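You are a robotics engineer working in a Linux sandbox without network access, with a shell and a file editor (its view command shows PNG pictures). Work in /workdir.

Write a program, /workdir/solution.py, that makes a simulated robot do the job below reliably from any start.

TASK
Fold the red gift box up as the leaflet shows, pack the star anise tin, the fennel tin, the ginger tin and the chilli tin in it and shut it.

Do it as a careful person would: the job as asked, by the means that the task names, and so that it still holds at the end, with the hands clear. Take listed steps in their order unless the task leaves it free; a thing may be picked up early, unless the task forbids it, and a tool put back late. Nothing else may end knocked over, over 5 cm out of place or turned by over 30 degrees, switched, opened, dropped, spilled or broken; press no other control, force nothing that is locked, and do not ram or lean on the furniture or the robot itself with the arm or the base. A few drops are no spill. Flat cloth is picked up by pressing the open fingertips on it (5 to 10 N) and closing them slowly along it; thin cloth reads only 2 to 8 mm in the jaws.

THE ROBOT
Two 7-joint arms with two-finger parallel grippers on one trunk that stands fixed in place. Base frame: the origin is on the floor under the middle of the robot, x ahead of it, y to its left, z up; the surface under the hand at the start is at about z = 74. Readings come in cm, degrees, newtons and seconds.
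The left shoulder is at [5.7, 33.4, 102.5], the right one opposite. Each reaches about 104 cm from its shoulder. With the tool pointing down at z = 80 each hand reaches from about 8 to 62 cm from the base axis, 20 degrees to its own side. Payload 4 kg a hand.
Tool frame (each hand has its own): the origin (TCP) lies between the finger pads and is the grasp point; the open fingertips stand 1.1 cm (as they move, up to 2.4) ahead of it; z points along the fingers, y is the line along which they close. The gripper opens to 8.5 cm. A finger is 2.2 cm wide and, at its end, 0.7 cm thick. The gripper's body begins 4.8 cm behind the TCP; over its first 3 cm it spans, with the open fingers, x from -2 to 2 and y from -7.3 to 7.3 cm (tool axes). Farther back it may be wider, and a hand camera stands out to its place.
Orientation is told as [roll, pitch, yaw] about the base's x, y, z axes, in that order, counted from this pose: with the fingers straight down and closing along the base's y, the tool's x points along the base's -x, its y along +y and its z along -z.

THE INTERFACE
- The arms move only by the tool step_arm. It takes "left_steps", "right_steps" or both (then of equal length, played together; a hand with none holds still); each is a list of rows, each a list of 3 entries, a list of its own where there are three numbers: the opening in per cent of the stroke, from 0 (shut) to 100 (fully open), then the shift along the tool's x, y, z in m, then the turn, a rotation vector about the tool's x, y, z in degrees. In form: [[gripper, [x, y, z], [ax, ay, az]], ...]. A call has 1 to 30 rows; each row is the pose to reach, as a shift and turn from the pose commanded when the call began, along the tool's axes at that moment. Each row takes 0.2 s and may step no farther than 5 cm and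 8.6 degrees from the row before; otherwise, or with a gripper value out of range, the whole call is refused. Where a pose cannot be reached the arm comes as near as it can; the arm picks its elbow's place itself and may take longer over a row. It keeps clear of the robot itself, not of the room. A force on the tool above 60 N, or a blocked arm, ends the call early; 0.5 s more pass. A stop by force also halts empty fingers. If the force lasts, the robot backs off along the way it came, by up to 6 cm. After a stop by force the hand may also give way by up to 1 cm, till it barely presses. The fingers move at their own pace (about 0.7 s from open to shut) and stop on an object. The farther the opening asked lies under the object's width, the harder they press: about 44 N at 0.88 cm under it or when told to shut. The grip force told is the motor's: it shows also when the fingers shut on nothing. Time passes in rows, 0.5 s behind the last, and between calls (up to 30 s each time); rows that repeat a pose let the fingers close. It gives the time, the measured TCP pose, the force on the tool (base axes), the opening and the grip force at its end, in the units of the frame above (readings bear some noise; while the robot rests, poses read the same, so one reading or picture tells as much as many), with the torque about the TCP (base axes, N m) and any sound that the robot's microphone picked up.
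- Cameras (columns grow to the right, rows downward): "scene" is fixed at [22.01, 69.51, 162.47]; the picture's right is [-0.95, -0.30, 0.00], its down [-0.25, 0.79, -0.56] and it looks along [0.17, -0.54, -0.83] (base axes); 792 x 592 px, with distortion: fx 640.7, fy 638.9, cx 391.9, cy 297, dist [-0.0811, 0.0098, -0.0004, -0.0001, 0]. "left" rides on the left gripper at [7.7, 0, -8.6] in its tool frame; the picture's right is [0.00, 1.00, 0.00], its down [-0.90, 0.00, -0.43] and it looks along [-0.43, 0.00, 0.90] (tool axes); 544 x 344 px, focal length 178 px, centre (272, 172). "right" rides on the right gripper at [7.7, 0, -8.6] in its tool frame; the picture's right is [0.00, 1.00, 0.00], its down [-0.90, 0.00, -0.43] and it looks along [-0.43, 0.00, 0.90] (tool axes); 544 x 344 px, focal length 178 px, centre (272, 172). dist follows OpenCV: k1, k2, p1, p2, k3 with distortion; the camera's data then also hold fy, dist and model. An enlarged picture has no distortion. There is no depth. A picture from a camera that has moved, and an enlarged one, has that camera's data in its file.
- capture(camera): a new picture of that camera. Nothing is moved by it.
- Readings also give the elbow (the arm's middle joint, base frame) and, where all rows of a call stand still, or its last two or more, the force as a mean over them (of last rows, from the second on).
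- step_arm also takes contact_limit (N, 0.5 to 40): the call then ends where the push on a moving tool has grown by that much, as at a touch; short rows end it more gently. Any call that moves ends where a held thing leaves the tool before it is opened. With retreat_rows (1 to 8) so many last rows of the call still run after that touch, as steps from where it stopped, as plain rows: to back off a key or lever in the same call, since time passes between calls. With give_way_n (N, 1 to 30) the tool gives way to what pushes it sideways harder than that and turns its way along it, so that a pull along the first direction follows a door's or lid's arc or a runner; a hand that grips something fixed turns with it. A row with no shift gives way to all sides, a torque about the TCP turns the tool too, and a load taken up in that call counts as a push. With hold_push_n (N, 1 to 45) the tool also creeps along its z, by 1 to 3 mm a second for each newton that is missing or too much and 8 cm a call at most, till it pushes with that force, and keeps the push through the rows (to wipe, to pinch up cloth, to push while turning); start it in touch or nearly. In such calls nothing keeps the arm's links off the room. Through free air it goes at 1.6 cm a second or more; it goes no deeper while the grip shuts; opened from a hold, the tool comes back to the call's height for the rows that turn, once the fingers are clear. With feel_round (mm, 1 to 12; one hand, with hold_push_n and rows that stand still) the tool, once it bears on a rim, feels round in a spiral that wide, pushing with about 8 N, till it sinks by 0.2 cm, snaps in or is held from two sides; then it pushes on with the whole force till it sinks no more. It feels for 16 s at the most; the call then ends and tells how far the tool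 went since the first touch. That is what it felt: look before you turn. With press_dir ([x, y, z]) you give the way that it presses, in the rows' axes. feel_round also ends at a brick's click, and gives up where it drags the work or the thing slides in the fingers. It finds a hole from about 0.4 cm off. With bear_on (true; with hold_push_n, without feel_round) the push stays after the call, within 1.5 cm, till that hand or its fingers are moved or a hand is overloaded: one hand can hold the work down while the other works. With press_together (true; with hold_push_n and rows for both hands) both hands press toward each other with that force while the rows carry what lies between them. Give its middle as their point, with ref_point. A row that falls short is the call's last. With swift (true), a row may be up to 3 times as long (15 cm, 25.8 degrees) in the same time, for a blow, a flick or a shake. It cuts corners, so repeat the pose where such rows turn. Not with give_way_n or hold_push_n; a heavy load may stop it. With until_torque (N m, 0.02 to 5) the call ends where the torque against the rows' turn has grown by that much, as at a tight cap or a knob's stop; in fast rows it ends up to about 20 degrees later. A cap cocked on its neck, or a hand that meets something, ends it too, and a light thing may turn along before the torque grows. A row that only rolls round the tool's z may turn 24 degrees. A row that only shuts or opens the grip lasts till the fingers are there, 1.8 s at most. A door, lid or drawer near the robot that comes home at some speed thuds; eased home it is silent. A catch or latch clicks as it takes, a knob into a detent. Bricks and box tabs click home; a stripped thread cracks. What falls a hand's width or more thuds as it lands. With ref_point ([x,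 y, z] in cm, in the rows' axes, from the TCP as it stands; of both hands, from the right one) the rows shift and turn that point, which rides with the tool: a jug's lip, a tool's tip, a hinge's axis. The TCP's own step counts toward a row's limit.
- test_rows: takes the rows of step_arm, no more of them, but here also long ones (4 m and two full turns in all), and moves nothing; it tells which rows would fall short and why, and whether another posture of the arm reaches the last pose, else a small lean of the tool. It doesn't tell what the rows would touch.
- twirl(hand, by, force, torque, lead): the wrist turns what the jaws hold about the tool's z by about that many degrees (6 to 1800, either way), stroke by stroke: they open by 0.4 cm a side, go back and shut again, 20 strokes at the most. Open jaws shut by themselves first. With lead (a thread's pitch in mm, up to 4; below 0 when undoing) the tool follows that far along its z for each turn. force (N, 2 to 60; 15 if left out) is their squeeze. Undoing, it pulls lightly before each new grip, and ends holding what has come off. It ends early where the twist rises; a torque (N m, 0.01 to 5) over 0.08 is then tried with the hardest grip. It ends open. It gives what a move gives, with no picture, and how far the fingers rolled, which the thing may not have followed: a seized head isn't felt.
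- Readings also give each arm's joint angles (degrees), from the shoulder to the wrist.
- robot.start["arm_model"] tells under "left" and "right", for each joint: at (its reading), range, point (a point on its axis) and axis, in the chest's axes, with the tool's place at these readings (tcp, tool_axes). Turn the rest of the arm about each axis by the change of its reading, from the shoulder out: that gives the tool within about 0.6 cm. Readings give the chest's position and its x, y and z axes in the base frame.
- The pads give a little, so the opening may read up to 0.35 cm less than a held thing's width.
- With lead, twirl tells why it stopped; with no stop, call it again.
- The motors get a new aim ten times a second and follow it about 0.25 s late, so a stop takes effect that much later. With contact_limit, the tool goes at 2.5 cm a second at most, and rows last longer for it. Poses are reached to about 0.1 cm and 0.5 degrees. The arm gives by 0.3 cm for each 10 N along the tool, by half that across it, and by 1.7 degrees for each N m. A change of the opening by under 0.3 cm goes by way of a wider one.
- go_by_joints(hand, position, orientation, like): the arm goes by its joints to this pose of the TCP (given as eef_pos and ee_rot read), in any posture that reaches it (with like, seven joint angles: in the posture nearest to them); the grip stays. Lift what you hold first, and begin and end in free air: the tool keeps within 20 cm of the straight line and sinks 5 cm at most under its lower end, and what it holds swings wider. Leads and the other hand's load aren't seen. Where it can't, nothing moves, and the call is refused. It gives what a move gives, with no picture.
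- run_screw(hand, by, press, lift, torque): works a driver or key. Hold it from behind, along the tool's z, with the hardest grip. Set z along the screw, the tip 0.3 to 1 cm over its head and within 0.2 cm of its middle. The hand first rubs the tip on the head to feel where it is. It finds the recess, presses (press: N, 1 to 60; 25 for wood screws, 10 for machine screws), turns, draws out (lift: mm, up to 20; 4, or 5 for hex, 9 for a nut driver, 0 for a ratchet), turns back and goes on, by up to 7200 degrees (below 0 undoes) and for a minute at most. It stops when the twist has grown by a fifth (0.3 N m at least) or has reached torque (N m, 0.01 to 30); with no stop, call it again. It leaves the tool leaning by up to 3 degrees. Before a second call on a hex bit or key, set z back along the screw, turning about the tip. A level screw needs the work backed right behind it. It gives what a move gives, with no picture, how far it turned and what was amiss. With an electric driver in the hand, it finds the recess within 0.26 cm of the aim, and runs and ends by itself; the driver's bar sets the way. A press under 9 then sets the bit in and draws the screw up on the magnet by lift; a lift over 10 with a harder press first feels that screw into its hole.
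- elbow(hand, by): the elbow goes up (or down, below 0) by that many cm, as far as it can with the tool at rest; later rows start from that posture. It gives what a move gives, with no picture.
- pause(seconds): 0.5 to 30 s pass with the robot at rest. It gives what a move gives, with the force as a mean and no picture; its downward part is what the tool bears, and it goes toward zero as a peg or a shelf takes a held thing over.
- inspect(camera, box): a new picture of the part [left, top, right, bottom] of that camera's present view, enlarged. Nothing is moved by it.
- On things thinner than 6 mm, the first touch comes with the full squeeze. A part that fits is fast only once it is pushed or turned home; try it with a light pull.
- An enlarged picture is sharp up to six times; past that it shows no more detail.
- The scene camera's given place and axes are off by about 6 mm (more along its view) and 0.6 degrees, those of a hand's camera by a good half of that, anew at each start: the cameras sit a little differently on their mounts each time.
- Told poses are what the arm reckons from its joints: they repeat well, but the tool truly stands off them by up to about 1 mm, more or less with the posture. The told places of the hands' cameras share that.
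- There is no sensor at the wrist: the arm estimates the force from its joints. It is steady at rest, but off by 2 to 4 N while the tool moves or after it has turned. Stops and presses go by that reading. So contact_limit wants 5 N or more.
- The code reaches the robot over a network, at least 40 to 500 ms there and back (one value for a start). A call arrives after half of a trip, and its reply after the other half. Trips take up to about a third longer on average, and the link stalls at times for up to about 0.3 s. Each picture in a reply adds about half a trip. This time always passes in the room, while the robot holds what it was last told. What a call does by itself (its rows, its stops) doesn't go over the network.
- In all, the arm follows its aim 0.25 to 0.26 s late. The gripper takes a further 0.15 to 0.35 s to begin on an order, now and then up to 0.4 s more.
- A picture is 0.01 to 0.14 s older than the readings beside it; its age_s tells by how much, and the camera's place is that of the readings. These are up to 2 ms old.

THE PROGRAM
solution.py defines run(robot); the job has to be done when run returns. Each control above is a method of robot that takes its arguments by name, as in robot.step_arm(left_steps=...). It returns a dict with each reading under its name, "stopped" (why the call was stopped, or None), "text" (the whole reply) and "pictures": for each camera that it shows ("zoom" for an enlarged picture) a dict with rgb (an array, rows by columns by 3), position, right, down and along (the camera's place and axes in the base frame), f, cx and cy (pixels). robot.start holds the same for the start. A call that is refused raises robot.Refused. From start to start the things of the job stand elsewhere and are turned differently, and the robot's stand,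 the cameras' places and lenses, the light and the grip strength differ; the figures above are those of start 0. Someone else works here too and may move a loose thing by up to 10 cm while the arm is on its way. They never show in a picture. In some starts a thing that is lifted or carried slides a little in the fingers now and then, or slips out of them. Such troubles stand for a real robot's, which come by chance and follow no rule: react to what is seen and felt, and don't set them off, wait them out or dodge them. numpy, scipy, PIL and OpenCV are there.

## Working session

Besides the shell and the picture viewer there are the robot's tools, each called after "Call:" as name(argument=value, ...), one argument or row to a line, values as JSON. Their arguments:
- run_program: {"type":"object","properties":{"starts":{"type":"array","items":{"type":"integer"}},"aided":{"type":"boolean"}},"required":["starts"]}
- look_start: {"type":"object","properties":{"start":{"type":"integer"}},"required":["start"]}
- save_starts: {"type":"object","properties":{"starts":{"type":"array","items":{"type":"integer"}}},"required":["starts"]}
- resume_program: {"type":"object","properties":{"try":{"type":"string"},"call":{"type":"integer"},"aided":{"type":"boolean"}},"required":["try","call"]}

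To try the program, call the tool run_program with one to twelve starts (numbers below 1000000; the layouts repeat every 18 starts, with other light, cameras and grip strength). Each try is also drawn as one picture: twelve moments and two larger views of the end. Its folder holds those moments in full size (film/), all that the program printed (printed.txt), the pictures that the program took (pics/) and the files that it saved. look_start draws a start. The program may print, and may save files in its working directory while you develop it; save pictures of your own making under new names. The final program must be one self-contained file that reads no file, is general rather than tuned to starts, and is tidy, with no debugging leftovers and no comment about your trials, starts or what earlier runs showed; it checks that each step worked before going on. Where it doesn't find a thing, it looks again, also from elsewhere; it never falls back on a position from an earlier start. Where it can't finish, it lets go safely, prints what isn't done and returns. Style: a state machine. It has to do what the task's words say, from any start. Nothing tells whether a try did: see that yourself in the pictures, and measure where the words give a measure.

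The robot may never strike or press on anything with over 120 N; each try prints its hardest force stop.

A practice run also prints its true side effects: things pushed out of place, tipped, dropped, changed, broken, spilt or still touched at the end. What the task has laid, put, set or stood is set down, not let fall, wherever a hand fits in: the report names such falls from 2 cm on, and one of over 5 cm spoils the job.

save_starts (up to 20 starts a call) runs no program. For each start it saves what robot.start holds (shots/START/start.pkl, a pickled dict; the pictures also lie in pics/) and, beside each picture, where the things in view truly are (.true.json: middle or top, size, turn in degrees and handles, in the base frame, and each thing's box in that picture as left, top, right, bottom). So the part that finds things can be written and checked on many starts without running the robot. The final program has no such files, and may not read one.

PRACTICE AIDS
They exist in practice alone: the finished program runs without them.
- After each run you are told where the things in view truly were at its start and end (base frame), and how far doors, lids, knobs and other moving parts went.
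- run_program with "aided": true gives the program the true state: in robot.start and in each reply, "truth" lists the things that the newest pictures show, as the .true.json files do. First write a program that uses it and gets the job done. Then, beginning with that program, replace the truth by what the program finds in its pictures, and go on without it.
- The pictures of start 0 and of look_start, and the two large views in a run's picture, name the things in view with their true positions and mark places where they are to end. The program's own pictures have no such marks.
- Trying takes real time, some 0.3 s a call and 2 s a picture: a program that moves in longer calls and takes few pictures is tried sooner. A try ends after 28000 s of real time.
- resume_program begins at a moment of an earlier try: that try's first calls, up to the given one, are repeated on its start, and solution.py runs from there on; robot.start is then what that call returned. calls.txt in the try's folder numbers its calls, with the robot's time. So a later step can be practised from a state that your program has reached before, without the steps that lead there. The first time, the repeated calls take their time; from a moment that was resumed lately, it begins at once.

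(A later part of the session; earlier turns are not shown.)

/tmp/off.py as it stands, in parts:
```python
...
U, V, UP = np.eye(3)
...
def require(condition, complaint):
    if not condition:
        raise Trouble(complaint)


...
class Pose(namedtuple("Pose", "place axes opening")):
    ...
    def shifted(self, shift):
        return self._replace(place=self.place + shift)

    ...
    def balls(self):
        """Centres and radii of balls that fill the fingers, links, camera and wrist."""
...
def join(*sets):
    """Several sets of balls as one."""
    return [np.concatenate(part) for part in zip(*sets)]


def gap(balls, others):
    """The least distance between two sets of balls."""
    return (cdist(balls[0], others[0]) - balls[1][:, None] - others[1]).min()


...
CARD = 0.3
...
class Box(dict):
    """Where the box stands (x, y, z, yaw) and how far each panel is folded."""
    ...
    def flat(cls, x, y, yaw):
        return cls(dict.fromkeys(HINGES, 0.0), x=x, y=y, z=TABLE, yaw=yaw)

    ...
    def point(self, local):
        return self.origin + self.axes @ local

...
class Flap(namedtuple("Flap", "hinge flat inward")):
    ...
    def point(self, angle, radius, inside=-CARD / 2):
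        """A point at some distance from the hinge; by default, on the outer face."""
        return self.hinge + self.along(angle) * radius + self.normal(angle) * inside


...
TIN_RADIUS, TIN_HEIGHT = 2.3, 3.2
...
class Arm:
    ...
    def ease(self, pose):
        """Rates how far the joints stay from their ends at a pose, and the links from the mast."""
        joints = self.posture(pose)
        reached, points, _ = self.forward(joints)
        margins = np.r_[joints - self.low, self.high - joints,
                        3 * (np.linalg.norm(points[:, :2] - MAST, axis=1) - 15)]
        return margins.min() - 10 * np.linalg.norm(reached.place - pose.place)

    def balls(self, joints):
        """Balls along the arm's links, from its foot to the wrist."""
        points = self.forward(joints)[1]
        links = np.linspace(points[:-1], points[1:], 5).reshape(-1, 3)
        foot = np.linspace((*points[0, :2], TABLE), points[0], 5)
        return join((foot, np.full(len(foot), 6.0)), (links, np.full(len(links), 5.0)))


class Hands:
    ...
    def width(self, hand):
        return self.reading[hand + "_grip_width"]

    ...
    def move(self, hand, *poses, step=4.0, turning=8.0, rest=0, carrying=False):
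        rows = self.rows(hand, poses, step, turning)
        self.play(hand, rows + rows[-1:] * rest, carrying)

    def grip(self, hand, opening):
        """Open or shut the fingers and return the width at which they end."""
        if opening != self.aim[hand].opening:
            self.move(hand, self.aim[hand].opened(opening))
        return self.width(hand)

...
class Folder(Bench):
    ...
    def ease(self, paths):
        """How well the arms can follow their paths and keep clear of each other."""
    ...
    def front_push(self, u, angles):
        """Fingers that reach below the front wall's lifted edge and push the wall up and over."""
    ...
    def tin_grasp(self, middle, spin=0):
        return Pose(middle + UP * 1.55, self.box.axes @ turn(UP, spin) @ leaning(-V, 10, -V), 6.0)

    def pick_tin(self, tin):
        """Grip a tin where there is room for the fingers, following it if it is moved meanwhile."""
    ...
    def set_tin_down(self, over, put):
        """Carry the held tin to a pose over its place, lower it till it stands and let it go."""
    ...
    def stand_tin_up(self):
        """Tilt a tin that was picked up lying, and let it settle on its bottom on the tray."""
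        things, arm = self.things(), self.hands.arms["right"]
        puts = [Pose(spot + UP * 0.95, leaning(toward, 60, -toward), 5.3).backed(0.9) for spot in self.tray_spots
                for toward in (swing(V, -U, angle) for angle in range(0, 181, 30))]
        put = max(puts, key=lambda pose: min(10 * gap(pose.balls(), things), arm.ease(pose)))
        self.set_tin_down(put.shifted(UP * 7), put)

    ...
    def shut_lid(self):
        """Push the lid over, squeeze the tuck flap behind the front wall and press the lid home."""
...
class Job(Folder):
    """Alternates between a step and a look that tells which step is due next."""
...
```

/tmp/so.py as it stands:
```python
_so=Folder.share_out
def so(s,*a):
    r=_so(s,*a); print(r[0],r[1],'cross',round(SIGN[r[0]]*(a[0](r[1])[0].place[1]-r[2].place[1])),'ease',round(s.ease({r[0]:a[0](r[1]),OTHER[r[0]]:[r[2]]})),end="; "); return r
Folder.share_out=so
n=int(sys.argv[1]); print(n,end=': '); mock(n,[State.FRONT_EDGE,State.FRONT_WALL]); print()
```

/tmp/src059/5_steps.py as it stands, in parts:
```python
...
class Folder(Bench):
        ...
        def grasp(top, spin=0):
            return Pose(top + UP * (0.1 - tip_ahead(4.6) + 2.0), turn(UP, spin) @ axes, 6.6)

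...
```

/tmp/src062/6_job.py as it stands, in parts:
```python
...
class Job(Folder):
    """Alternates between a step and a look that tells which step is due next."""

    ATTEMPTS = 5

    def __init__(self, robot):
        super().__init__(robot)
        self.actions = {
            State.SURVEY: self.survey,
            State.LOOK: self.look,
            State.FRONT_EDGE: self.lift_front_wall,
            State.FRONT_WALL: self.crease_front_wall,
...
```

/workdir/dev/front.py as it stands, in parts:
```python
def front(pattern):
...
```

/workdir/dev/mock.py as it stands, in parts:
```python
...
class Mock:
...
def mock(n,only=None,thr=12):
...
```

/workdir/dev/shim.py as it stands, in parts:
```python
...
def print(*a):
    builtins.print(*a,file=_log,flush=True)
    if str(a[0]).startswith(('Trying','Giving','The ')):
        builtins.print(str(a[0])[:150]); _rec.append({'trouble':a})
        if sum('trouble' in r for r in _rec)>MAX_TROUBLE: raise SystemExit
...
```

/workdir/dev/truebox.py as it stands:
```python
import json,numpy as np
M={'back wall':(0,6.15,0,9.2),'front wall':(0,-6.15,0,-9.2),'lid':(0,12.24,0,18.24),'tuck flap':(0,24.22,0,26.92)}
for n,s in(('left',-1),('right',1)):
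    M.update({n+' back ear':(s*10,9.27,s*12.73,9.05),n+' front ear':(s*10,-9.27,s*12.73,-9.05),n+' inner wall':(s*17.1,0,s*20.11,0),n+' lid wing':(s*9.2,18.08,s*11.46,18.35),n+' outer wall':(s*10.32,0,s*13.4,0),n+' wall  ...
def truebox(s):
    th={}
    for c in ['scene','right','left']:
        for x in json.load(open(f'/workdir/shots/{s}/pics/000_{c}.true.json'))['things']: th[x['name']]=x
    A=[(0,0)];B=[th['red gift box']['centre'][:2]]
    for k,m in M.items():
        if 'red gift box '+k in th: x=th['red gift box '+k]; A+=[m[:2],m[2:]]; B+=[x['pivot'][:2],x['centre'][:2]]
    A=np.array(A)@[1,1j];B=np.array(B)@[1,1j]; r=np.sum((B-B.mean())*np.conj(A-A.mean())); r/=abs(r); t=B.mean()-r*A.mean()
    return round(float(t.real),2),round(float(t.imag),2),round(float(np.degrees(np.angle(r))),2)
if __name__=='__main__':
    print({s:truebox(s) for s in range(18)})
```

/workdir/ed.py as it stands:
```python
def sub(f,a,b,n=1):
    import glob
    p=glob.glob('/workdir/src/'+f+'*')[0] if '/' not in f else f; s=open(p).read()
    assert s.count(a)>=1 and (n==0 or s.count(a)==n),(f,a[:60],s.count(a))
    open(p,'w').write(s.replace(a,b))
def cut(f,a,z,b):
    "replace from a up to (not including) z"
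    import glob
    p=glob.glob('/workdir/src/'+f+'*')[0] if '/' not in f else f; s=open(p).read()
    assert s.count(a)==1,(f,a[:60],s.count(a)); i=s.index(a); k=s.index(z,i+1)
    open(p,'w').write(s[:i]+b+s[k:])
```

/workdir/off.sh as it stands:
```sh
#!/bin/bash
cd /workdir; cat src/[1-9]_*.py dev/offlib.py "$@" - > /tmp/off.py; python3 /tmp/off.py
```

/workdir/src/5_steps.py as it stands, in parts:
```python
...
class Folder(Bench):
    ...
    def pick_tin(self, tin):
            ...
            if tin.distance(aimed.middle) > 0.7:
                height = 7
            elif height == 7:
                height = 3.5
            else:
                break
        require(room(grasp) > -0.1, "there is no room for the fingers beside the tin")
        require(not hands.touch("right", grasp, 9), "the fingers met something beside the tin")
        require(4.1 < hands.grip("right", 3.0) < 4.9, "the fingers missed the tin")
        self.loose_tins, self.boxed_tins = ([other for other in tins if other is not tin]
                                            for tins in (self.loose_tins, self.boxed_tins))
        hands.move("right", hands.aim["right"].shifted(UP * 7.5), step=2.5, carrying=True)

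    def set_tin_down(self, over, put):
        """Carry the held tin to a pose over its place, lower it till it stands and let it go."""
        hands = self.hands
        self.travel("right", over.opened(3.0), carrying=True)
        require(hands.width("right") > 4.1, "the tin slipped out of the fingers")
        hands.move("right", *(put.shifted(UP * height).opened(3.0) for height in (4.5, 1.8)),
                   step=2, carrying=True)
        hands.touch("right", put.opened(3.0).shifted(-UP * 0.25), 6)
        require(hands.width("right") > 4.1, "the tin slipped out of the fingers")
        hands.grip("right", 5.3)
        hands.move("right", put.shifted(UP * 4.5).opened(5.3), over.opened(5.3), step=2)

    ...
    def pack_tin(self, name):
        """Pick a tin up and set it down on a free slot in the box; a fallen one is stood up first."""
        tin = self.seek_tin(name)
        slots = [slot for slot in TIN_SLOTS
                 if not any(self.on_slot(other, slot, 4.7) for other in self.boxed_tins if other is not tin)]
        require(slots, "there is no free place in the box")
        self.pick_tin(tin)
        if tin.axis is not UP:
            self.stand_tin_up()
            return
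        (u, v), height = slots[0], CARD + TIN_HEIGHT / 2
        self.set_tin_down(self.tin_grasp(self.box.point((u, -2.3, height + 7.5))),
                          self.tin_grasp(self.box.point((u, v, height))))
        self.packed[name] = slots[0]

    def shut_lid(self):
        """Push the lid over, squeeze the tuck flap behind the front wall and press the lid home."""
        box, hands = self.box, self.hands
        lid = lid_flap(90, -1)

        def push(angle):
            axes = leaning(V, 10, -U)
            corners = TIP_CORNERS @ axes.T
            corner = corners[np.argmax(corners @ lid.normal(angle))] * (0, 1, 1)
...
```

```bash
cd /workdir; seq 0 17 | OMP_NUM_THREADS=1 OPENBLAS_NUM_THREADS=1 xargs -P2 -I{} sh -c 'python3 /tmp/off.py {} | tr "\n" " " | cut -c1-200' | sort -n
```

```text
0: right 6 cross 3 ease 9; right 3.5 cross 6 ease 26;  
1: right -6 cross -8 ease 27; right -6 cross -12 ease 27;  
2: right 6 cross -2 ease 18; right 6 cross -3 ease 24;  
3: right -3.5 cross -13 ease 27; right -3.5 cross -19 ease 27;  
4: right 6 cross 8 ease 16; right 3.5 cross 12 ease 32;  
5: right 6 cross -2 ease 31; right 3.5 cross -3 ease 33;  
6: right 3.5 cross 0 ease 6; 6 FRONT_EDGE [] 185  left ease 8 @7/15 q[5, 25, -1, 137, -35, 20, -17] right ease 6 @23/32 q[83, 50, 1, 79, 25, 52, 81] right 3.5 cross 0 ease 14; 6 FRONT_WALL [] 158  rig
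7: right 6 cross -1 ease 16; right 3.5 cross -1 ease 23;  
8: right 3.5 cross -14 ease 32; right 3.5 cross -21 ease 35;  
9: right 6 cross 0 ease 18; right 6 cross -1 ease 25;  
10: right 3.5 cross -14 ease 31; right 6 cross -22 ease 35;  
11: right -6 cross -11 ease 4; 11 FRONT_EDGE [] 161  right q7 147..179 right -6 cross -17 ease 4; 11 SLIDE [36, 28] 232  left ease 5 @22/32 q[20, 23, 0, 140, 0, 17, 70] right q7 -175..179  
12: right 3.5 cross -15 ease 32; right 3.5 cross -23 ease 36;  
13: right -3.5 cross 4 ease 24; right -3.5 cross 6 ease 32; 13 FRONT_WALL [] 156  right ease 10 @0/24 q[22, -9, -1, 135, -39, 40, 163] 13 SLIDE [38, 28] 106  left ease 8 @14/20 q[20, 24, 0, 137, 0, 19
14: right 6 cross 3 ease 11; 14 FRONT_EDGE [] 185  right ease 11 @23/32 q[79, 47, 1, 85, 25, 51, 72] right 3.5 cross 4 ease 20;  
15: right 3.5 cross -4 ease 32; right 3.5 cross -6 ease 36;  
16: right 6 cross 5 ease 14; right 3.5 cross 8 ease 23;  
17: right 3.5 cross 6 ease 18; right -3.5 cross 9 ease 29;  
```

```bash
cd /workdir; ls runs | grep -E '^05[6-9]' | tr '\n' ' '; ./off.sh dev/front.py dev/mock.py <<'E'
front('05[6-9]_start6')
r=Mock(6); j=Job(r); j.box=Box.flat(*truebox(6))
for u in(3.5,6):
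    P=j.front_push(u,(0,60,100)); print(u,[round(j.hands.arms['right'].ease(p)) for p in P],[round(gap(p.balls(),j.hands.arms['left'].balls(np.zeros(7))),1) for p in P])
E
grep -E 'meet_edge' runs/059_start6/log.txt | head -5 | cut -c1-150
```

```text
057_start2 058_start2 058_start3 059_start0 059_start1 059_start10 059_start11 059_start12 059_start3 059_start4 059_start5 059_start6 059_start7 059_start8 059_start9 59_6 WALL l u2 lean [-41   0] cam [0. 1.] F [-4 -1 40] mv [0. 0.] gap 0.9 g 16.6 
3.5 [16, 16, 6] [np.float64(1.7), np.float64(3.0), np.float64(2.5)]
6 [16, 16, 6] [np.float64(3.6), np.float64(5.1), np.float64(4.3)]
  . 30 s r meet_edge 982 F [0 0 0] w 0.0 17.4 x=31.2 y=26.7 yaw=-90.6  q [81, 52, 4, 78, -4, 50, 104]
  . 31 s r meet_edge 983 F [1 0 1] w 0.0 17.0 x=31.2 y=26.7 yaw=-90.6  q [81, 53, 4, 78, -4, 50, 104]
  ! 31 meet_edge right hand out of reach, approached as far as the arm can: row 3 (row 3: the arm would meet the robot's body; short by 0.5 cm and 0.0
  . 32 s r meet_edge 983 F [1 0 1] w 0.0 16.5 x=31.2 y=26.7 yaw=-90.6  q [81, 53, 4, 78, -4, 50, 104]
  ! 32 meet_edge right hand out of reach, approached as far as the arm can: row 1 (row 1: the arm would meet the robot's body; short by 0.6 cm and 0.0
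```

```bash
cd /workdir; sed -i 's/np.full(len(foot), 6.0)/np.full(len(foot), 7.8)/' src/2_hands.py; cat src/[1-9]_*.py dev/offlib.py dev/mock.py /tmp/so.py > /tmp/off.py; printf '0\n2\n4\n6\n7\n14\n' | OMP_NUM_THREADS=1 OPENBLAS_NUM_THREADS=1 xargs -P2 -I{} sh -c 'python3 /tmp/off.py {} | tr "\n" " " | cut -c1-330' | sort -n
```

```text
0: right 6 cross 3 ease 9; right 3.5 cross 6 ease 26;  
2: right 6 cross -2 ease 18; right 6 cross -3 ease 24;  
4: right 6 cross 8 ease 16; right 3.5 cross 12 ease 32;  
6: right 6 cross 0 ease 6; 6 FRONT_EDGE [] 185  right ease 6 @23/32 q[83, 47, 1, 85, 26, 49, 80] right 6 cross 0 ease 14; 6 FRONT_WALL [] 148  right ease 7 @14/21 q[82, 47, 1, 85, 26, 48, 80]  
7: right 6 cross -1 ease 16; right 3.5 cross -1 ease 23;  
14: right 6 cross 3 ease 11; 14 FRONT_EDGE [] 185  right ease 11 @23/32 q[79, 47, 1, 85, 25, 51, 72] right 3.5 cross 4 ease 20;  
```

```bash
cd /workdir; cat > dev/ends.py <<'E'
import sys,re,glob,numpy as np
for d in sorted(glob.glob('/workdir/runs/'+sys.argv[1]+'*'),key=lambda d:(d.split('_')[0],int(d.split('start')[1].split('_')[0]))):
    t=open(d+'/log.txt').read(); e=[l for l in t.split('\n') if l.startswith('END')]
    if not e: print(d[14:],'no end'); continue
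    e=e[0]; s=''
    if 'packed and shut' in t and '{' in e:
        x,y,yaw=(float(re.search(' '+k+r'=(\S+)',e)[1]) for k in('x','y','yaw')); c,n=np.cos(np.radians(yaw)),np.sin(np.radians(yaw))
        L=[l for l in t.split('\n') if "'ch'" in l and "'st'" in l and "'fe'" in l and "'gi'" in l][-1]
        T=eval(L[L.index('{'):L.index('}')+1]); s=' '.join('%s(%.1f,%.1f)'%(k,(p[0]-x)*c+(p[1]-y)*n,-(p[0]-x)*n+(p[1]-y)*c) for k,p in T.items())
    print(d[14:],'OK' if 'packed and shut' in t else 'FAIL',t.count('STEP '),s,'|','; '.join(l[10:70] for l in t.split('\n') if l.startswith('Trying'))[:200])
E
python3 dev/ends.py 059 | cut -c1-170; python3 dev/ends.py '06[012]' | grep OK | cut -c1-200
```

```text
059_start0 OK 24 st(-3.3,3.2) fe(3.2,3.0) gi(-3.4,-2.1) ch(3.2,-2.1) | raise the front wall: stopped in row 2 (left hand): the forc; fold and lock the right side wall: th
059_start1 OK 21 st(-3.3,2.9) fe(3.3,3.2) gi(-3.3,-2.2) ch(3.2,-2.0) | 
059_start3 OK 22 st(-3.4,3.3) fe(3.3,3.1) gi(-3.5,-2.1) ch(3.2,-2.1) | raise the front wall: stopped in row 4 (right hand): the for
059_start4 OK 23 st(-3.3,3.0) fe(3.2,3.0) gi(-3.3,-2.2) ch(3.3,-2.1) | fold and lock the right side wall: the tabs did not click; fold and lock the right side wall: the t
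059_start5 OK 22 st(-3.4,3.2) fe(3.4,3.2) gi(-3.3,-2.2) ch(3.3,-2.3) | pack the chilli tin: the chilli tin is no longer where it wa
059_start6 OK 22 st(-3.4,3.2) fe(3.1,2.9) gi(-3.4,-2.3) ch(3.2,-2.4) | pack the ginger tin: the ginger tin is no longer where it wa
059_start7 FAIL 23  | pack the fennel tin: the fennel tin is no longer where it wa; pack the ginger tin: no tin is to be seen; pack the ginger tin: no tin is to be seen; 
059_start8 OK 22 st(3.2,-2.2) fe(3.2,3.2) gi(-3.4,-2.1) ch(-3.4,3.3) | raise the front wall: stopped in row 2 (right hand): the for
059_start9 OK 21 st(-3.3,2.8) fe(3.4,2.8) gi(-3.3,-2.4) ch(3.4,-2.5) | 
059_start10 OK 23 st(3.3,-1.9) fe(3.2,3.2) gi(-3.4,-2.0) ch(-3.3,3.4) | raise the front wall: stopped in row 4 (right hand): the for; raise the front wall: stopped in row
059_start11 OK 21 st(-3.5,3.0) fe(3.2,3.0) gi(-3.4,-2.2) ch(3.1,-2.4) | 
059_start12 FAIL 15  | raise the front wall: stopped in row 4 (right hand): the for; fold and lock the right side wall: the tabs did not click; fold and lock the right si
060_start4 OK 26 st(-3.2,3.3) fe(3.4,3.1) gi(-3.4,-2.3) ch(3.3,-2.4) | lift the front wall: a pose is out of reach; lift the front wall: a pose is out of reach; see how the box stands: a pose is out o
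060_start7 OK 23 st(-3.5,3.1) fe(3.2,3.1) gi(-3.4,-2.1) ch(3.1,-2.1) | pack the fennel tin: the fingers missed the tin
060_start10 OK 22 st(-3.4,3.0) fe(3.2,3.3) gi(-3.4,-2.2) ch(3.2,-2.2) | 
060_start17 OK 23 st(-3.4,3.1) fe(3.2,3.3) gi(-3.3,-2.2) ch(3.1,-2.3) | pack the fennel tin: row 1 steps farther than a row can; not
062_start18 OK 22 st(-3.5,3.1) fe(3.2,3.0) gi(-3.5,-2.1) ch(3.1,-2.0) | 
062_start21 OK 22 st(-3.4,3.2) fe(3.2,3.1) gi(-3.5,-2.1) ch(3.1,-2.3) | 
062_start22 OK 22 st(-3.3,3.3) fe(3.4,3.1) gi(-3.3,-2.0) ch(3.3,-2.4) | 
062_start26 OK 22 st(-3.2,3.2) fe(3.4,3.2) gi(-3.2,-2.2) ch(3.4,-2.2) | 
062_start29 OK 22 st(-3.2,3.2) fe(3.5,2.9) gi(-3.2,-2.1) ch(3.4,-2.6) | 
062_start31 OK 23 st(-3.3,2.9) fe(3.3,3.2) gi(-3.3,-2.1) ch(3.3,-2.3) | see how the box stands: it found no way there; nothing moved
062_start32 OK 22 st(-3.5,3.0) fe(3.1,3.0) gi(-3.5,-2.2) ch(3.3,-2.3) | 
062_start33 OK 22 st(-3.4,3.2) fe(3.2,3.2) gi(-3.4,-2.0) ch(3.1,-1.9) | see how the box stands: it found no way there; nothing moved
062_start34 OK 24 st(-3.2,3.3) fe(3.3,3.2) gi(-3.2,-2.1) ch(3.4,-2.4) | lift the front wall: stopped in row 3 (left hand): the force; lift the front wall: stopped in row 3 (left hand): the force
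```

```bash
cd /workdir; python3 - <<'E'
from ed import *
sub('5','''        require(4.1 < hands.grip("right", 3.0) < 4.9, "the fingers missed the tin")
''','''        hands.grip("right", 3.0)
        require(self.holds_tin(), "the fingers missed the tin")
''')
sub('5','''        hands.move("right", hands.aim["right"].shifted(UP * 7.5), step=2.5, carrying=True)

''','''        hands.move("right", hands.aim["right"].shifted(UP * 7.5), step=2.5, carrying=True)
        return grasp

    def holds_tin(self):
        return 4.1 < self.hands.width("right") < 4.9

''')
sub('5','''require(hands.width("right") > 4.1, "the tin slipped''','''require(self.holds_tin(), "the tin slipped''',0)
cut('5','''        self.pick_tin(tin)
''','''    def shut_lid(''','''        grasp = self.pick_tin(tin)
        try:
            if tin.axis is UP:
                (u, v), height = slots[0], CARD + TIN_HEIGHT / 2
                self.set_tin_down(self.tin_grasp(self.box.point((u, -2.3, height + 7.5))),
                                  self.tin_grasp(self.box.point((u, v, height))))
                self.packed[name] = slots[0]
            else:
                self.stand_tin_up()
        finally:
            if self.holds_tin():    # it could not be brought there, so it goes back
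                self.set_tin_down(grasp.shifted(UP * 7.5), grasp)

''')
E
sed -i 's/ATTEMPTS = 5/ATTEMPTS = 6/' src/6_job.py; ./mk.sh dev/shim.py; python3 -c "import solution"; rm -rf /tmp/src064; cp -r src /tmp/src064; ./off.sh dev/mock.py <<'E'
mock(6)
E
```

```text
6 FRONT_EDGE [] 185  right ease 6 @23/32 q[83, 47, 1, 85, 26, 49, 80]
6 FRONT_WALL [] 148  right ease 7 @14/21 q[82, 47, 1, 85, 26, 48, 80]
6 BACK_WALL [] 151  left q7 -104..222
6 EAR ['right', 'front'] 125  right q7 45..189
6 EAR ['right', 'back'] 117  tub 1.6
6 SIDE_WALL ['right'] 325  tins 1.9
6 SIDE_WALL ['left'] 243  left q7 -190..-23
6 LID [] 211  left ease 11 @22/33 q[36, 21, 3, 134, 51, 13, -172]
```

Call:
run_program(
  starts=[36,37,38,40,41,42,43,45,46,48,52,53],
  aided=true,
)

```text
start 36: the program ran to its end; ended at 1351 s after 438 calls; force stops 0; side effects: none; picture: runs/064_start36/film.png
truly, at the start (base frame, cm): red gift box middle [38.5, 24.1, 74.1], turned -105.0 degrees; star anise tin middle [36.9, -6.5, 76.0], turned -14.0 degrees; red gift box inside top [38.9, 24.0, 74.3], turned -105.0 degrees; fennel tin middle [29.4, -8.6, 76.0], turned 11.0 degrees; ginger tin middle [39.0, -14.0, 76.0], turned 36.0 degrees; chilli tin middle [31.5, -16.1, 76.0], turned 61.0 degrees; red t-shirt middle [68.8, -28.3, 78.8], its own corners (two of the hem, then the upper outer ends) [[78.2, -27.4, 74.7], [67.8, -30.2, 74.6], [76.9, -15.3, 75.6], [75.7, -34.2, 74.5]], the middle of its top edge [57.8, -25.0, 74.9], 12% lying open; red gift box back wall middle [47.4, 21.6, 74.1], turned to -0.0 degrees (shut 90.0, open 0.0); red gift box left back ear middle [50.6, 34.0, 74.1], turned to 0.0 degrees (shut 90.0, open 0.0); red gift box left outer wall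 middle [42.0, 37.0, 74.1], turned to 0.0 degrees (shut 90.0, open 0.0); red gift box lid middle [56.1, 19.3, 74.1], turned to -0.0 degrees (shut 90.0, open 0.0); spice tray middle [34.2, -11.3, 74.6], turned 16.0 degrees; red gift box left lid wing middle [59.2, 30.3, 74.1], turned to 0.0 degrees (shut 90.0, open 0.0); red gift box left wall top middle [42.9, 40.3, 74.1], turned to 0.0 degrees (shut 90.0, open 0.0); red gift box left inner wall middle [43.8, 43.5, 74.1], turned to 0.0 degrees (shut 90.0, open 0.0); red gift box front wall middle [29.7, 26.5, 74.1], turned to 0.0 degrees (shut 90.0, open 0.0)
truly, at the end (base frame, cm): red gift box middle [44.0, 16.3, 74.1], turned -91.0 degrees; red gift box right wall top middle [43.9, 6.3, 80.3], turned to 90.1 degrees (shut 90.0, open 0.0); red gift box left wall top middle [44.1, 26.3, 80.2], turned to 92.3 degrees (shut 90.0, open 0.0); red gift box right front ear middle [40.3, 6.3, 77.2], turned to 89.5 degrees (shut 90.0, open 0.0); red gift box right outer wall middle [43.9, 5.9, 77.2], turned to 89.5 degrees (shut 90.0, open 0.0); red gift box right lid wing middle [43.9, 7.2, 77.8], turned to 91.4 degrees (shut 90.0, open 0.0); red gift box left front ear middle [40.5, 26.3, 77.2], turned to 89.5 degrees (shut 90.0, open 0.0); red gift box left lid wing middle [44.1, 25.5, 77.8], turned to 90.7 degrees (shut 90.0, open 0.0); red gift box left outer wall middle [44.1, 26.7, 77.2], turned to 89.6 degrees (shut 90.0, open 0.0); red gift box left inner wall middle [44.1, 25.9, 77.2], turned to 87.1 degrees (shut 90.0, open 0.0); spice tray middle [34.2, -11.3, 74.6], turned 16.0 degrees; red gift box lid middle [44.0, 16.3, 80.0], turned to 91.0 degrees (shut 90.0, open 0.0); red gift box front wall middle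 [37.7, 16.4, 77.2], turned to 87.2 degrees (shut 90.0, open 0.0); red gift box tuck flap middle [38.1, 16.4, 77.1], turned to 88.5 degrees (shut 90.0, open 0.0); red gift box back wall middle [50.1, 16.2, 77.2], turned to 91.2 degrees (shut 90.0, open 0.0); red t-shirt middle [68.8, -28.3, 78.8], its own corners (two of the hem, then the upper outer ends) [[78.2, -27.4, 74.7], [67.8, -30.2, 74.6], [76.9, -15.3, 75.6], [75.7, -34.2, 74.5]], the middle of its top edge [57.8, -25.0, 74.9], 12% lying open
truly, parts that move: red gift box back wall turns from 90 (shut) to 0 (open) degrees: -0 at the start, -0.1 to 91.2 on the way, 91.2 at the end; red gift box left back ear turns from 90 (shut) to 0 (open) degrees: 0 at the start, -24.9 to 155.8 on the way, 89.5 at the end; red gift box left outer wall turns from 90 (shut) to 0 (open) degrees: 0 at the start, -0.1 to 90.5 on the way, 89.6 at the end; red gift box lid turns from 90 (shut) to 0 (open) degrees: -0 at the start, -41.8 to 91 on the way, 91 at the end; red gift box left lid wing turns from 90 (shut) to 0 (open) degrees: 0 at the start, 0 to 164.5 on the way, 90.7 at the end; red gift box left wall top turns from 90 (shut) to 0 (open) degrees: 0 at the start, -0.7 to 99.3 on the way, 92.3 at the end; red gift box left inner wall turns from 90 (shut) to 0 (open) degrees: 0 at the start, 0 to 103.5 on the way, 87.1 at the end; red gift box front wall turns from 90 (shut) to 0 (open) degrees: 0 at the start, 0 to 161.7 on the way, 87.2 at the end
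The box is folded, packed and shut.

start 37: the program ran to its end; ended at 1225 s after 453 calls; force stops 0; side effects: none; picture: runs/064_start37/film.png
truly, at the start (base frame, cm): red gift box middle [44.5, 18.3, 74.1], turned -59.0 degrees; star anise tin middle [46.5, -30.0, 76.0], turned -102.0 degrees; red gift box inside top [44.8, 18.5, 74.3], turned -59.0 degrees; fennel tin middle [44.0, -22.6, 76.0], turned -77.0 degrees; ginger tin middle [39.1, -32.4, 76.0], turned -52.0 degrees; chilli tin middle [36.6, -25.0, 76.0], turned -27.0 degrees; spice tray middle [41.6, -27.5, 74.6], turned -72.0 degrees; red gift box front wall middle [36.6, 13.5, 74.1], turned to 0.0 degrees (shut 90.0, open 0.0); red gift box right outer wall middle [51.5, 6.8, 74.1], turned to 0.0 degrees (shut 90.0, open 0.0); red gift box right front ear middle [43.4, 2.7, 74.1], turned to -0.0 degrees (shut 90.0, open 0.0); red gift box right wall top middle [53.2, 4.0, 74.1], turned to 0.0 degrees (shut 90.0, open 0.0); red gift box back wall middle [52.3, 23.1, 74.1], turned to -0.0 degrees (shut 90.0, open 0.0); red gift box right back ear middle [58.9, 12.1, 74.1], turned to 0.0 degrees (shut 90.0, open 0.0); red gift box right inner wall middle [55.0, 1.1, 74.1], turned to 0.0 degrees (shut 90.0, open 0.0); red gift box left outer wall middle [37.5, 29.7, 74.1], turned to 0.0 degrees (shut 90.0, open 0.0); red gift box left front ear middle [30.1, 24.4, 74.1], turned to -0.0 degrees (shut 90.0, open 0.0)
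truly, at the end (base frame, cm): red gift box middle [44.1, 16.2, 74.1], turned -90.0 degrees; red gift box right wall top middle [44.1, 6.2, 80.3], turned to 89.5 degrees (shut 90.0, open 0.0); red gift box left wall top middle [44.2, 26.2, 80.2], turned to 91.9 degrees (shut 90.0, open 0.0); red gift box right lid wing middle [44.1, 7.0, 77.8], turned to 89.4 degrees (shut 90.0, open 0.0); red gift box right front ear middle [40.5, 6.2, 77.2], turned to 89.5 degrees (shut 90.0, open 0.0); red gift box right outer wall middle [44.1, 5.8, 77.2], turned to 89.5 degrees (shut 90.0, open 0.0); red gift box left lid wing middle [44.2, 25.4, 77.8], turned to 89.6 degrees (shut 90.0, open 0.0); red gift box left front ear middle [40.6, 26.2, 77.2], turned to 89.5 degrees (shut 90.0, open 0.0); red gift box left outer wall middle [44.2, 26.5, 77.2], turned to 89.6 degrees (shut 90.0, open 0.0); red gift box left inner wall middle [44.2, 25.8, 77.2], turned to 87.4 degrees (shut 90.0, open 0.0); red gift box lid middle [44.1, 16.2, 80.0], turned to 90.9 degrees (shut 90.0, open 0.0); red gift box front wall middle [37.8, 16.2, 77.2], turned to 87.5 degrees (shut 90.0, open 0.0); red gift box tuck flap middle [38.2, 16.2, 77.1], turned to 88.7 degrees (shut 90.0, open 0.0); red gift box back wall middle [50.2, 16.1, 77.2], turned to 91.2 degrees (shut 90.0, open 0.0); spice tray middle [41.6, -27.5, 74.6], turned -72.0 degrees
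truly, parts that move: red gift box front wall turns from 90 (shut) to 0 (open) degrees: 0 at the start, 0 to 161.5 on the way, 87.5 at the end; red gift box right outer wall turns from 90 (shut) to 0 (open) degrees: 0 at the start, -1.5 to 90.5 on the way, 89.5 at the end; red gift box right front ear turns from 90 (shut) to 0 (open) degrees: -0 at the start, -75.1 to 154.3 on the way, 89.5 at the end; red gift box right wall top turns from 90 (shut) to 0 (open) degrees: 0 at the start, -0.7 to 98.2 on the way, 89.5 at the end; red gift box back wall turns from 90 (shut) to 0 (open) degrees: -0 at the start, -0.1 to 91.2 on the way, 91.2 at the end; red gift box right back ear turns from 90 (shut) to 0 (open) degrees: 0 at the start, -4.7 to 155.2 on the way, 89.6 at the end; red gift box right inner wall turns from 90 (shut) to 0 (open) degrees: 0 at the start, 0 to 110.9 on the way, 89.9 at the end; red gift box left outer wall turns from 90 (shut) to 0 (open) degrees: 0 at the start, -0.1 to 90.5 on the way, 89.6 at the end
Trying to pack the ginger tin: the tin is no longer where it was
The box is folded, packed and shut.

start 38: the program ran to its end; ended at 1200 s after 437 calls; force stops 0; side effects: none; picture: runs/064_start38/film.png
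truly, at the start (base frame, cm): red gift box middle [33.5, 16.3, 74.1], turned -82.0 degrees; star anise tin middle [32.7, -30.1, 76.0], turned -170.0 degrees; red gift box inside top [33.9, 16.3, 74.3], turned -82.0 degrees; fennel tin middle [38.6, -25.1, 76.0], turned -145.0 degrees; ginger tin middle [27.6, -24.2, 76.0], turned -120.0 degrees; chilli tin middle [33.6, -19.2, 76.0], turned -95.0 degrees; red t-shirt middle [63.8, -33.2, 78.8], its own corners (two of the hem, then the upper outer ends) [[73.2, -32.4, 74.7], [62.8, -35.1, 74.6], [71.9, -20.3, 75.6], [70.7, -39.2, 74.5]], the middle of its top edge [52.8, -30.0, 74.9], 12% lying open; red gift box right back ear middle [44.3, 5.0, 74.1], turned to 0.0 degrees (shut 90.0, open 0.0); red gift box right lid wing middle [53.3, 7.5, 74.1], turned to 0.0 degrees (shut 90.0, open 0.0); spice tray middle [33.1, -24.6, 74.6], turned -140.0 degrees; red gift box right outer wall middle [35.4, 3.0, 74.1], turned to 0.0 degrees (shut 90.0, open 0.0); red gift box back wall middle [42.6, 17.6, 74.1], turned to -0.0 degrees (shut 90.0, open 0.0); red gift box right wall top middle [35.9, -0.3, 74.1], turned to 0.0 degrees (shut 90.0, open 0.0); red gift box lid middle [51.6, 18.9, 74.1], turned to -0.0 degrees (shut 90.0, open 0.0); red gift box right inner wall middle [36.4, -3.6, 74.1], turned to 0.0 degrees (shut 90.0, open 0.0); red gift box right front ear middle [26.4, 2.4, 74.1], turned to -0.0 degrees (shut 90.0, open 0.0)
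truly, at the end (base frame, cm): red gift box middle [43.9, 16.0, 74.1], turned -90.0 degrees; red gift box right wall top middle [44.0, 6.0, 80.2], turned to 91.0 degrees (shut 90.0, open 0.0); red gift box left wall top middle [43.9, 26.0, 80.2], turned to 92.2 degrees (shut 90.0, open 0.0); red gift box right front ear middle [40.4, 6.0, 77.2], turned to 89.5 degrees (shut 90.0, open 0.0); red gift box right outer wall middle [44.0, 5.7, 77.2], turned to 89.5 degrees (shut 90.0, open 0.0); red gift box right lid wing middle [44.0, 6.9, 77.8], turned to 91.9 degrees (shut 90.0, open 0.0); red gift box left front ear middle [40.3, 26.0, 77.2], turned to 89.5 degrees (shut 90.0, open 0.0); red gift box left lid wing middle [43.9, 25.3, 77.8], turned to 89.1 degrees (shut 90.0, open 0.0); red gift box left outer wall middle [43.9, 26.4, 77.2], turned to 89.6 degrees (shut 90.0, open 0.0); red gift box left inner wall middle [43.9, 25.7, 77.2], turned to 87.1 degrees (shut 90.0, open 0.0); red gift box lid middle [44.0, 16.0, 80.0], turned to 90.9 degrees (shut 90.0, open 0.0); red gift box front wall middle [37.6, 16.0, 77.2], turned to 86.2 degrees (shut 90.0, open 0.0); red gift box tuck flap middle [38.0, 16.0, 77.1], turned to 88.6 degrees (shut 90.0, open 0.0); red gift box back wall middle [50.0, 16.1, 77.2], turned to 91.3 degrees (shut 90.0, open 0.0); spice tray middle [33.1, -24.7, 74.6], turned -140.0 degrees; leaflet middle [77.8, 21.2, 87.3], turned -85.0 degrees
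truly, parts that move: red gift box right back ear turns from 90 (shut) to 0 (open) degrees: 0 at the start, -4.2 to 156.1 on the way, 89.6 at the end; red gift box right lid wing turns from 90 (shut) to 0 (open) degrees: 0 at the start, -0.9 to 163.5 on the way, 91.9 at the end; red gift box right outer wall turns from 90 (shut) to 0 (open) degrees: 0 at the start, -0.2 to 91.1 on the way, 89.5 at the end; red gift box back wall turns from 90 (shut) to 0 (open) degrees: -0 at the start, -0.1 to 91.3 on the way, 91.3 at the end; red gift box right wall top turns from 90 (shut) to 0 (open) degrees: 0 at the start, -0.7 to 98.2 on the way, 91 at the end; red gift box lid turns from 90 (shut) to 0 (open) degrees: -0 at the start, -40.2 to 91 on the way, 90.9 at the end; red gift box right inner wall turns from 90 (shut) to 0 (open) degrees: 0 at the start, 0 to 111.2 on the way, 88.3 at the end; red gift box right front ear turns from 90 (shut) to 0 (open) degrees: -0 at the start, -76.3 to 151.8 on the way, 89.5 at the end
The box is folded, packed and shut.

start 40: the program ran to its end; ended at 1172 s after 445 calls; force stops 0; side effects: none; picture: runs/064_start40/film.png
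truly, at the start (base frame, cm): red gift box middle [43.6, 14.6, 74.1], turned -124.0 degrees; star anise tin middle [42.5, -41.2, 76.0], turned -163.0 degrees; red gift box inside top [44.0, 14.4, 74.3], turned -124.0 degrees; fennel tin middle [47.9, -35.5, 76.0], turned -138.0 degrees; ginger tin middle [36.8, -35.8, 76.0], turned -113.0 degrees; chilli tin middle [42.2, -30.1, 76.0], turned -88.0 degrees; spice tray middle [42.3, -35.7, 74.6], turned -133.0 degrees; red gift box right outer wall middle [36.2, 3.5, 74.1], turned to 0.0 degrees (shut 90.0, open 0.0); red t-shirt middle [73.8, -38.2, 78.8], its own corners (two of the hem, then the upper outer ends) [[83.2, -37.4, 74.7], [72.8, -40.1, 74.6], [81.9, -25.3, 75.6], [80.7, -44.2, 74.5]], the middle of its top edge [62.8, -35.0, 74.9], 12% lying open; red gift box right wall top middle [34.3, 0.7, 74.1], turned to 0.0 degrees (shut 90.0, open 0.0); red gift box right inner wall middle [32.4, -2.1, 74.1], turned to 0.0 degrees (shut 90.0, open 0.0); red gift box right back ear middle [44.1, -1.0, 74.1], turned to 0.0 degrees (shut 90.0, open 0.0); red gift box right front ear middle [29.0, 9.1, 74.1], turned to -0.0 degrees (shut 90.0, open 0.0); red gift box back wall middle [51.3, 9.5, 74.1], turned to -0.0 degrees (shut 90.0, open 0.0); red gift box front wall middle [36.0, 19.7, 74.1], turned to 0.0 degrees (shut 90.0, open 0.0); red gift box right lid wing middle [52.5, -5.1, 74.1], turned to 0.0 degrees (shut 90.0, open 0.0)
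truly, at the end (base frame, cm): red gift box middle [44.1, 16.2, 74.1], turned -90.0 degrees; red gift box right wall top middle [44.1, 6.2, 80.2], turned to 90.6 degrees (shut 90.0, open 0.0); red gift box left wall top middle [44.2, 26.3, 80.2], turned to 92.1 degrees (shut 90.0, open 0.0); red gift box right lid wing middle [44.0, 7.0, 77.8], turned to 89.4 degrees (shut 90.0, open 0.0); red gift box right front ear middle [40.5, 6.2, 77.2], turned to 89.5 degrees (shut 90.0, open 0.0); red gift box right outer wall middle [44.1, 5.9, 77.2], turned to 89.5 degrees (shut 90.0, open 0.0); red gift box left front ear middle [40.6, 26.3, 77.2], turned to 89.5 degrees (shut 90.0, open 0.0); red gift box left lid wing middle [44.1, 25.4, 77.8], turned to 91.7 degrees (shut 90.0, open 0.0); red gift box left outer wall middle [44.2, 26.6, 77.2], turned to 89.6 degrees (shut 90.0, open 0.0); red gift box left inner wall middle [44.2, 25.9, 77.2], turned to 87.2 degrees (shut 90.0, open 0.0); red gift box lid middle [44.1, 16.2, 80.1], turned to 90.5 degrees (shut 90.0, open 0.0); red gift box tuck flap middle [38.2, 16.3, 77.2], turned to 89.0 degrees (shut 90.0, open 0.0); red gift box front wall middle [37.8, 16.3, 77.2], turned to 86.9 degrees (shut 90.0, open 0.0); red gift box back wall middle [50.2, 16.2, 77.2], turned to 91.3 degrees (shut 90.0, open 0.0); spice tray middle [42.3, -35.7, 74.6], turned -133.0 degrees
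truly, parts that move: red gift box right outer wall turns from 90 (shut) to 0 (open) degrees: 0 at the start, -0.1 to 90.4 on the way, 89.5 at the end; red gift box right wall top turns from 90 (shut) to 0 (open) degrees: 0 at the start, -0.8 to 97.9 on the way, 90.6 at the end; red gift box right inner wall turns from 90 (shut) to 0 (open) degrees: 0 at the start, 0 to 111.2 on the way, 88.7 at the end; red gift box right back ear turns from 90 (shut) to 0 (open) degrees: 0 at the start, -5.1 to 155.3 on the way, 89.6 at the end; red gift box right front ear turns from 90 (shut) to 0 (open) degrees: -0 at the start, -74.8 to 153.8 on the way, 89.5 at the end; red gift box back wall turns from 90 (shut) to 0 (open) degrees: -0 at the start, -0.1 to 91.3 on the way, 91.3 at the end; red gift box front wall turns from 90 (shut) to 0 (open) degrees: 0 at the start, 0 to 161.4 on the way, 86.9 at the end; red gift box right lid wing turns from 90 (shut) to 0 (open) degrees: 0 at the start, 0 to 164.2 on the way, 89.4 at the end
The box is folded, packed and shut.

start 41: the program ran to its end; ended at 1182 s after 445 calls; force stops 0; side effects: none; picture: runs/064_start41/film.png
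truly, at the start (base frame, cm): red gift box middle [46.0, 31.6, 74.1], turned -83.0 degrees; star anise tin middle [50.6, -23.6, 76.0], turned -164.0 degrees; red gift box inside top [46.4, 31.7, 74.3], turned -83.0 degrees; fennel tin middle [56.1, -18.0, 76.0], turned -139.0 degrees; ginger tin middle [45.0, -18.1, 76.0], turned -114.0 degrees; chilli tin middle [50.5, -12.5, 76.0], turned -89.0 degrees; red gift box right outer wall middle [47.5, 18.3, 74.1], turned to 0.0 degrees (shut 90.0, open 0.0); red gift box right wall top middle [47.9, 15.0, 74.1], turned to 0.0 degrees (shut 90.0, open 0.0); red gift box right back ear middle [56.5, 20.1, 74.1], turned to 0.0 degrees (shut 90.0, open 0.0); red gift box right inner wall middle [48.3, 11.7, 74.1], turned to 0.0 degrees (shut 90.0, open 0.0); red gift box right front ear middle [38.5, 17.9, 74.1], turned to -0.0 degrees (shut 90.0, open 0.0); red gift box back wall middle [55.1, 32.7, 74.1], turned to -0.0 degrees (shut 90.0, open 0.0); spice tray middle [50.5, -18.0, 74.6], turned -134.0 degrees; red gift box right lid wing middle [65.5, 22.4, 74.1], turned to 0.0 degrees (shut 90.0, open 0.0); red gift box front wall middle [36.8, 30.5, 74.1], turned to 0.0 degrees (shut 90.0, open 0.0); red gift box lid middle [64.1, 33.8, 74.1], turned to 0.0 degrees (shut 90.0, open 0.0)
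truly, at the end (base frame, cm): red gift box middle [43.9, 16.2, 74.1], turned -90.0 degrees; red gift box right wall top middle [44.0, 6.2, 80.2], turned to 91.9 degrees (shut 90.0, open 0.0); red gift box left wall top middle [43.9, 26.2, 80.2], turned to 92.0 degrees (shut 90.0, open 0.0); red gift box right front ear middle [40.4, 6.2, 77.2], turned to 89.5 degrees (shut 90.0, open 0.0); red gift box right lid wing middle [44.0, 7.0, 77.8], turned to 90.0 degrees (shut 90.0, open 0.0); red gift box right outer wall middle [44.0, 5.8, 77.2], turned to 89.5 degrees (shut 90.0, open 0.0); red gift box left lid wing middle [43.9, 25.4, 77.8], turned to 89.2 degrees (shut 90.0, open 0.0); red gift box left front ear middle [40.3, 26.2, 77.2], turned to 89.5 degrees (shut 90.0, open 0.0); red gift box left outer wall middle [43.9, 26.5, 77.2], turned to 89.6 degrees (shut 90.0, open 0.0); red gift box left inner wall middle [43.9, 25.8, 77.2], turned to 87.3 degrees (shut 90.0, open 0.0); red gift box lid middle [44.0, 16.2, 80.0], turned to 90.7 degrees (shut 90.0, open 0.0); red gift box tuck flap middle [38.0, 16.2, 77.1], turned to 88.8 degrees (shut 90.0, open 0.0); red gift box front wall middle [37.6, 16.2, 77.2], turned to 86.6 degrees (shut 90.0, open 0.0); red gift box back wall middle [50.0, 16.2, 77.2], turned to 91.3 degrees (shut 90.0, open 0.0); spice tray middle [50.5, -18.0, 74.6], turned -134.0 degrees
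truly, parts that move: red gift box right outer wall turns from 90 (shut) to 0 (open) degrees: 0 at the start, -0.1 to 90.5 on the way, 89.5 at the end; red gift box right wall top turns from 90 (shut) to 0 (open) degrees: 0 at the start, -0.7 to 98.1 on the way, 91.9 at the end; red gift box right back ear turns from 90 (shut) to 0 (open) degrees: 0 at the start, -4.9 to 155.4 on the way, 89.6 at the end; red gift box right inner wall turns from 90 (shut) to 0 (open) degrees: 0 at the start, 0 to 111.6 on the way, 87.4 at the end; red gift box right front ear turns from 90 (shut) to 0 (open) degrees: -0 at the start, -72.5 to 153.2 on the way, 89.5 at the end; red gift box back wall turns from 90 (shut) to 0 (open) degrees: -0 at the start, -0.1 to 91.3 on the way, 91.3 at the end; red gift box right lid wing turns from 90 (shut) to 0 (open) degrees: 0 at the start, 0 to 164.4 on the way, 90 at the end; red gift box front wall turns from 90 (shut) to 0 (open) degrees: 0 at the start, 0 to 160.6 on the way, 86.6 at the end
The box is folded, packed and shut.

start 42: the program ran to its end; ended at 1288 s after 461 calls; force stops 0; side effects: none; picture: runs/064_start42/film.png
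truly, at the start (base frame, cm): red gift box middle [31.2, 26.7, 74.1], turned -91.0 degrees; star anise tin middle [42.8, -4.3, 76.0], turned -35.0 degrees; red gift box inside top [31.6, 26.7, 74.3], turned -91.0 degrees; fennel tin middle [35.0, -3.7, 76.0], turned -10.0 degrees; ginger tin middle [42.2, -12.1, 76.0], turned 15.0 degrees; chilli tin middle [34.4, -11.4, 76.0], turned 40.0 degrees; spice tray middle [38.6, -7.9, 74.6], turned -5.0 degrees; red gift box left lid wing middle [49.6, 38.0, 74.1], turned to 0.0 degrees (shut 90.0, open 0.0); red gift box left back ear middle [40.3, 39.3, 74.1], turned to 0.0 degrees (shut 90.0, open 0.0); red gift box lid middle [49.4, 26.5, 74.1], turned to -0.0 degrees (shut 90.0, open 0.0); red gift box right inner wall middle [31.0, 6.6, 74.1], turned to 0.0 degrees (shut 90.0, open 0.0); red gift box back wall middle [40.4, 26.6, 74.1], turned to -0.0 degrees (shut 90.0, open 0.0); red t-shirt middle [63.8, -28.2, 78.8], its own corners (two of the hem, then the upper outer ends) [[73.2, -27.4, 74.7], [62.8, -30.1, 74.6], [71.9, -15.3, 75.6], [70.7, -34.2, 74.5]], the middle of its top edge [52.8, -25.0, 74.9], 12% lying open; red gift box left outer wall middle [31.3, 40.1, 74.1], turned to 0.0 degrees (shut 90.0, open 0.0); red gift box tuck flap middle [58.1, 26.4, 74.1], turned to -0.0 degrees (shut 90.0, open 0.0); red gift box left wall top middle [31.3, 43.5, 74.1], turned to 0.0 degrees (shut 90.0, open 0.0)
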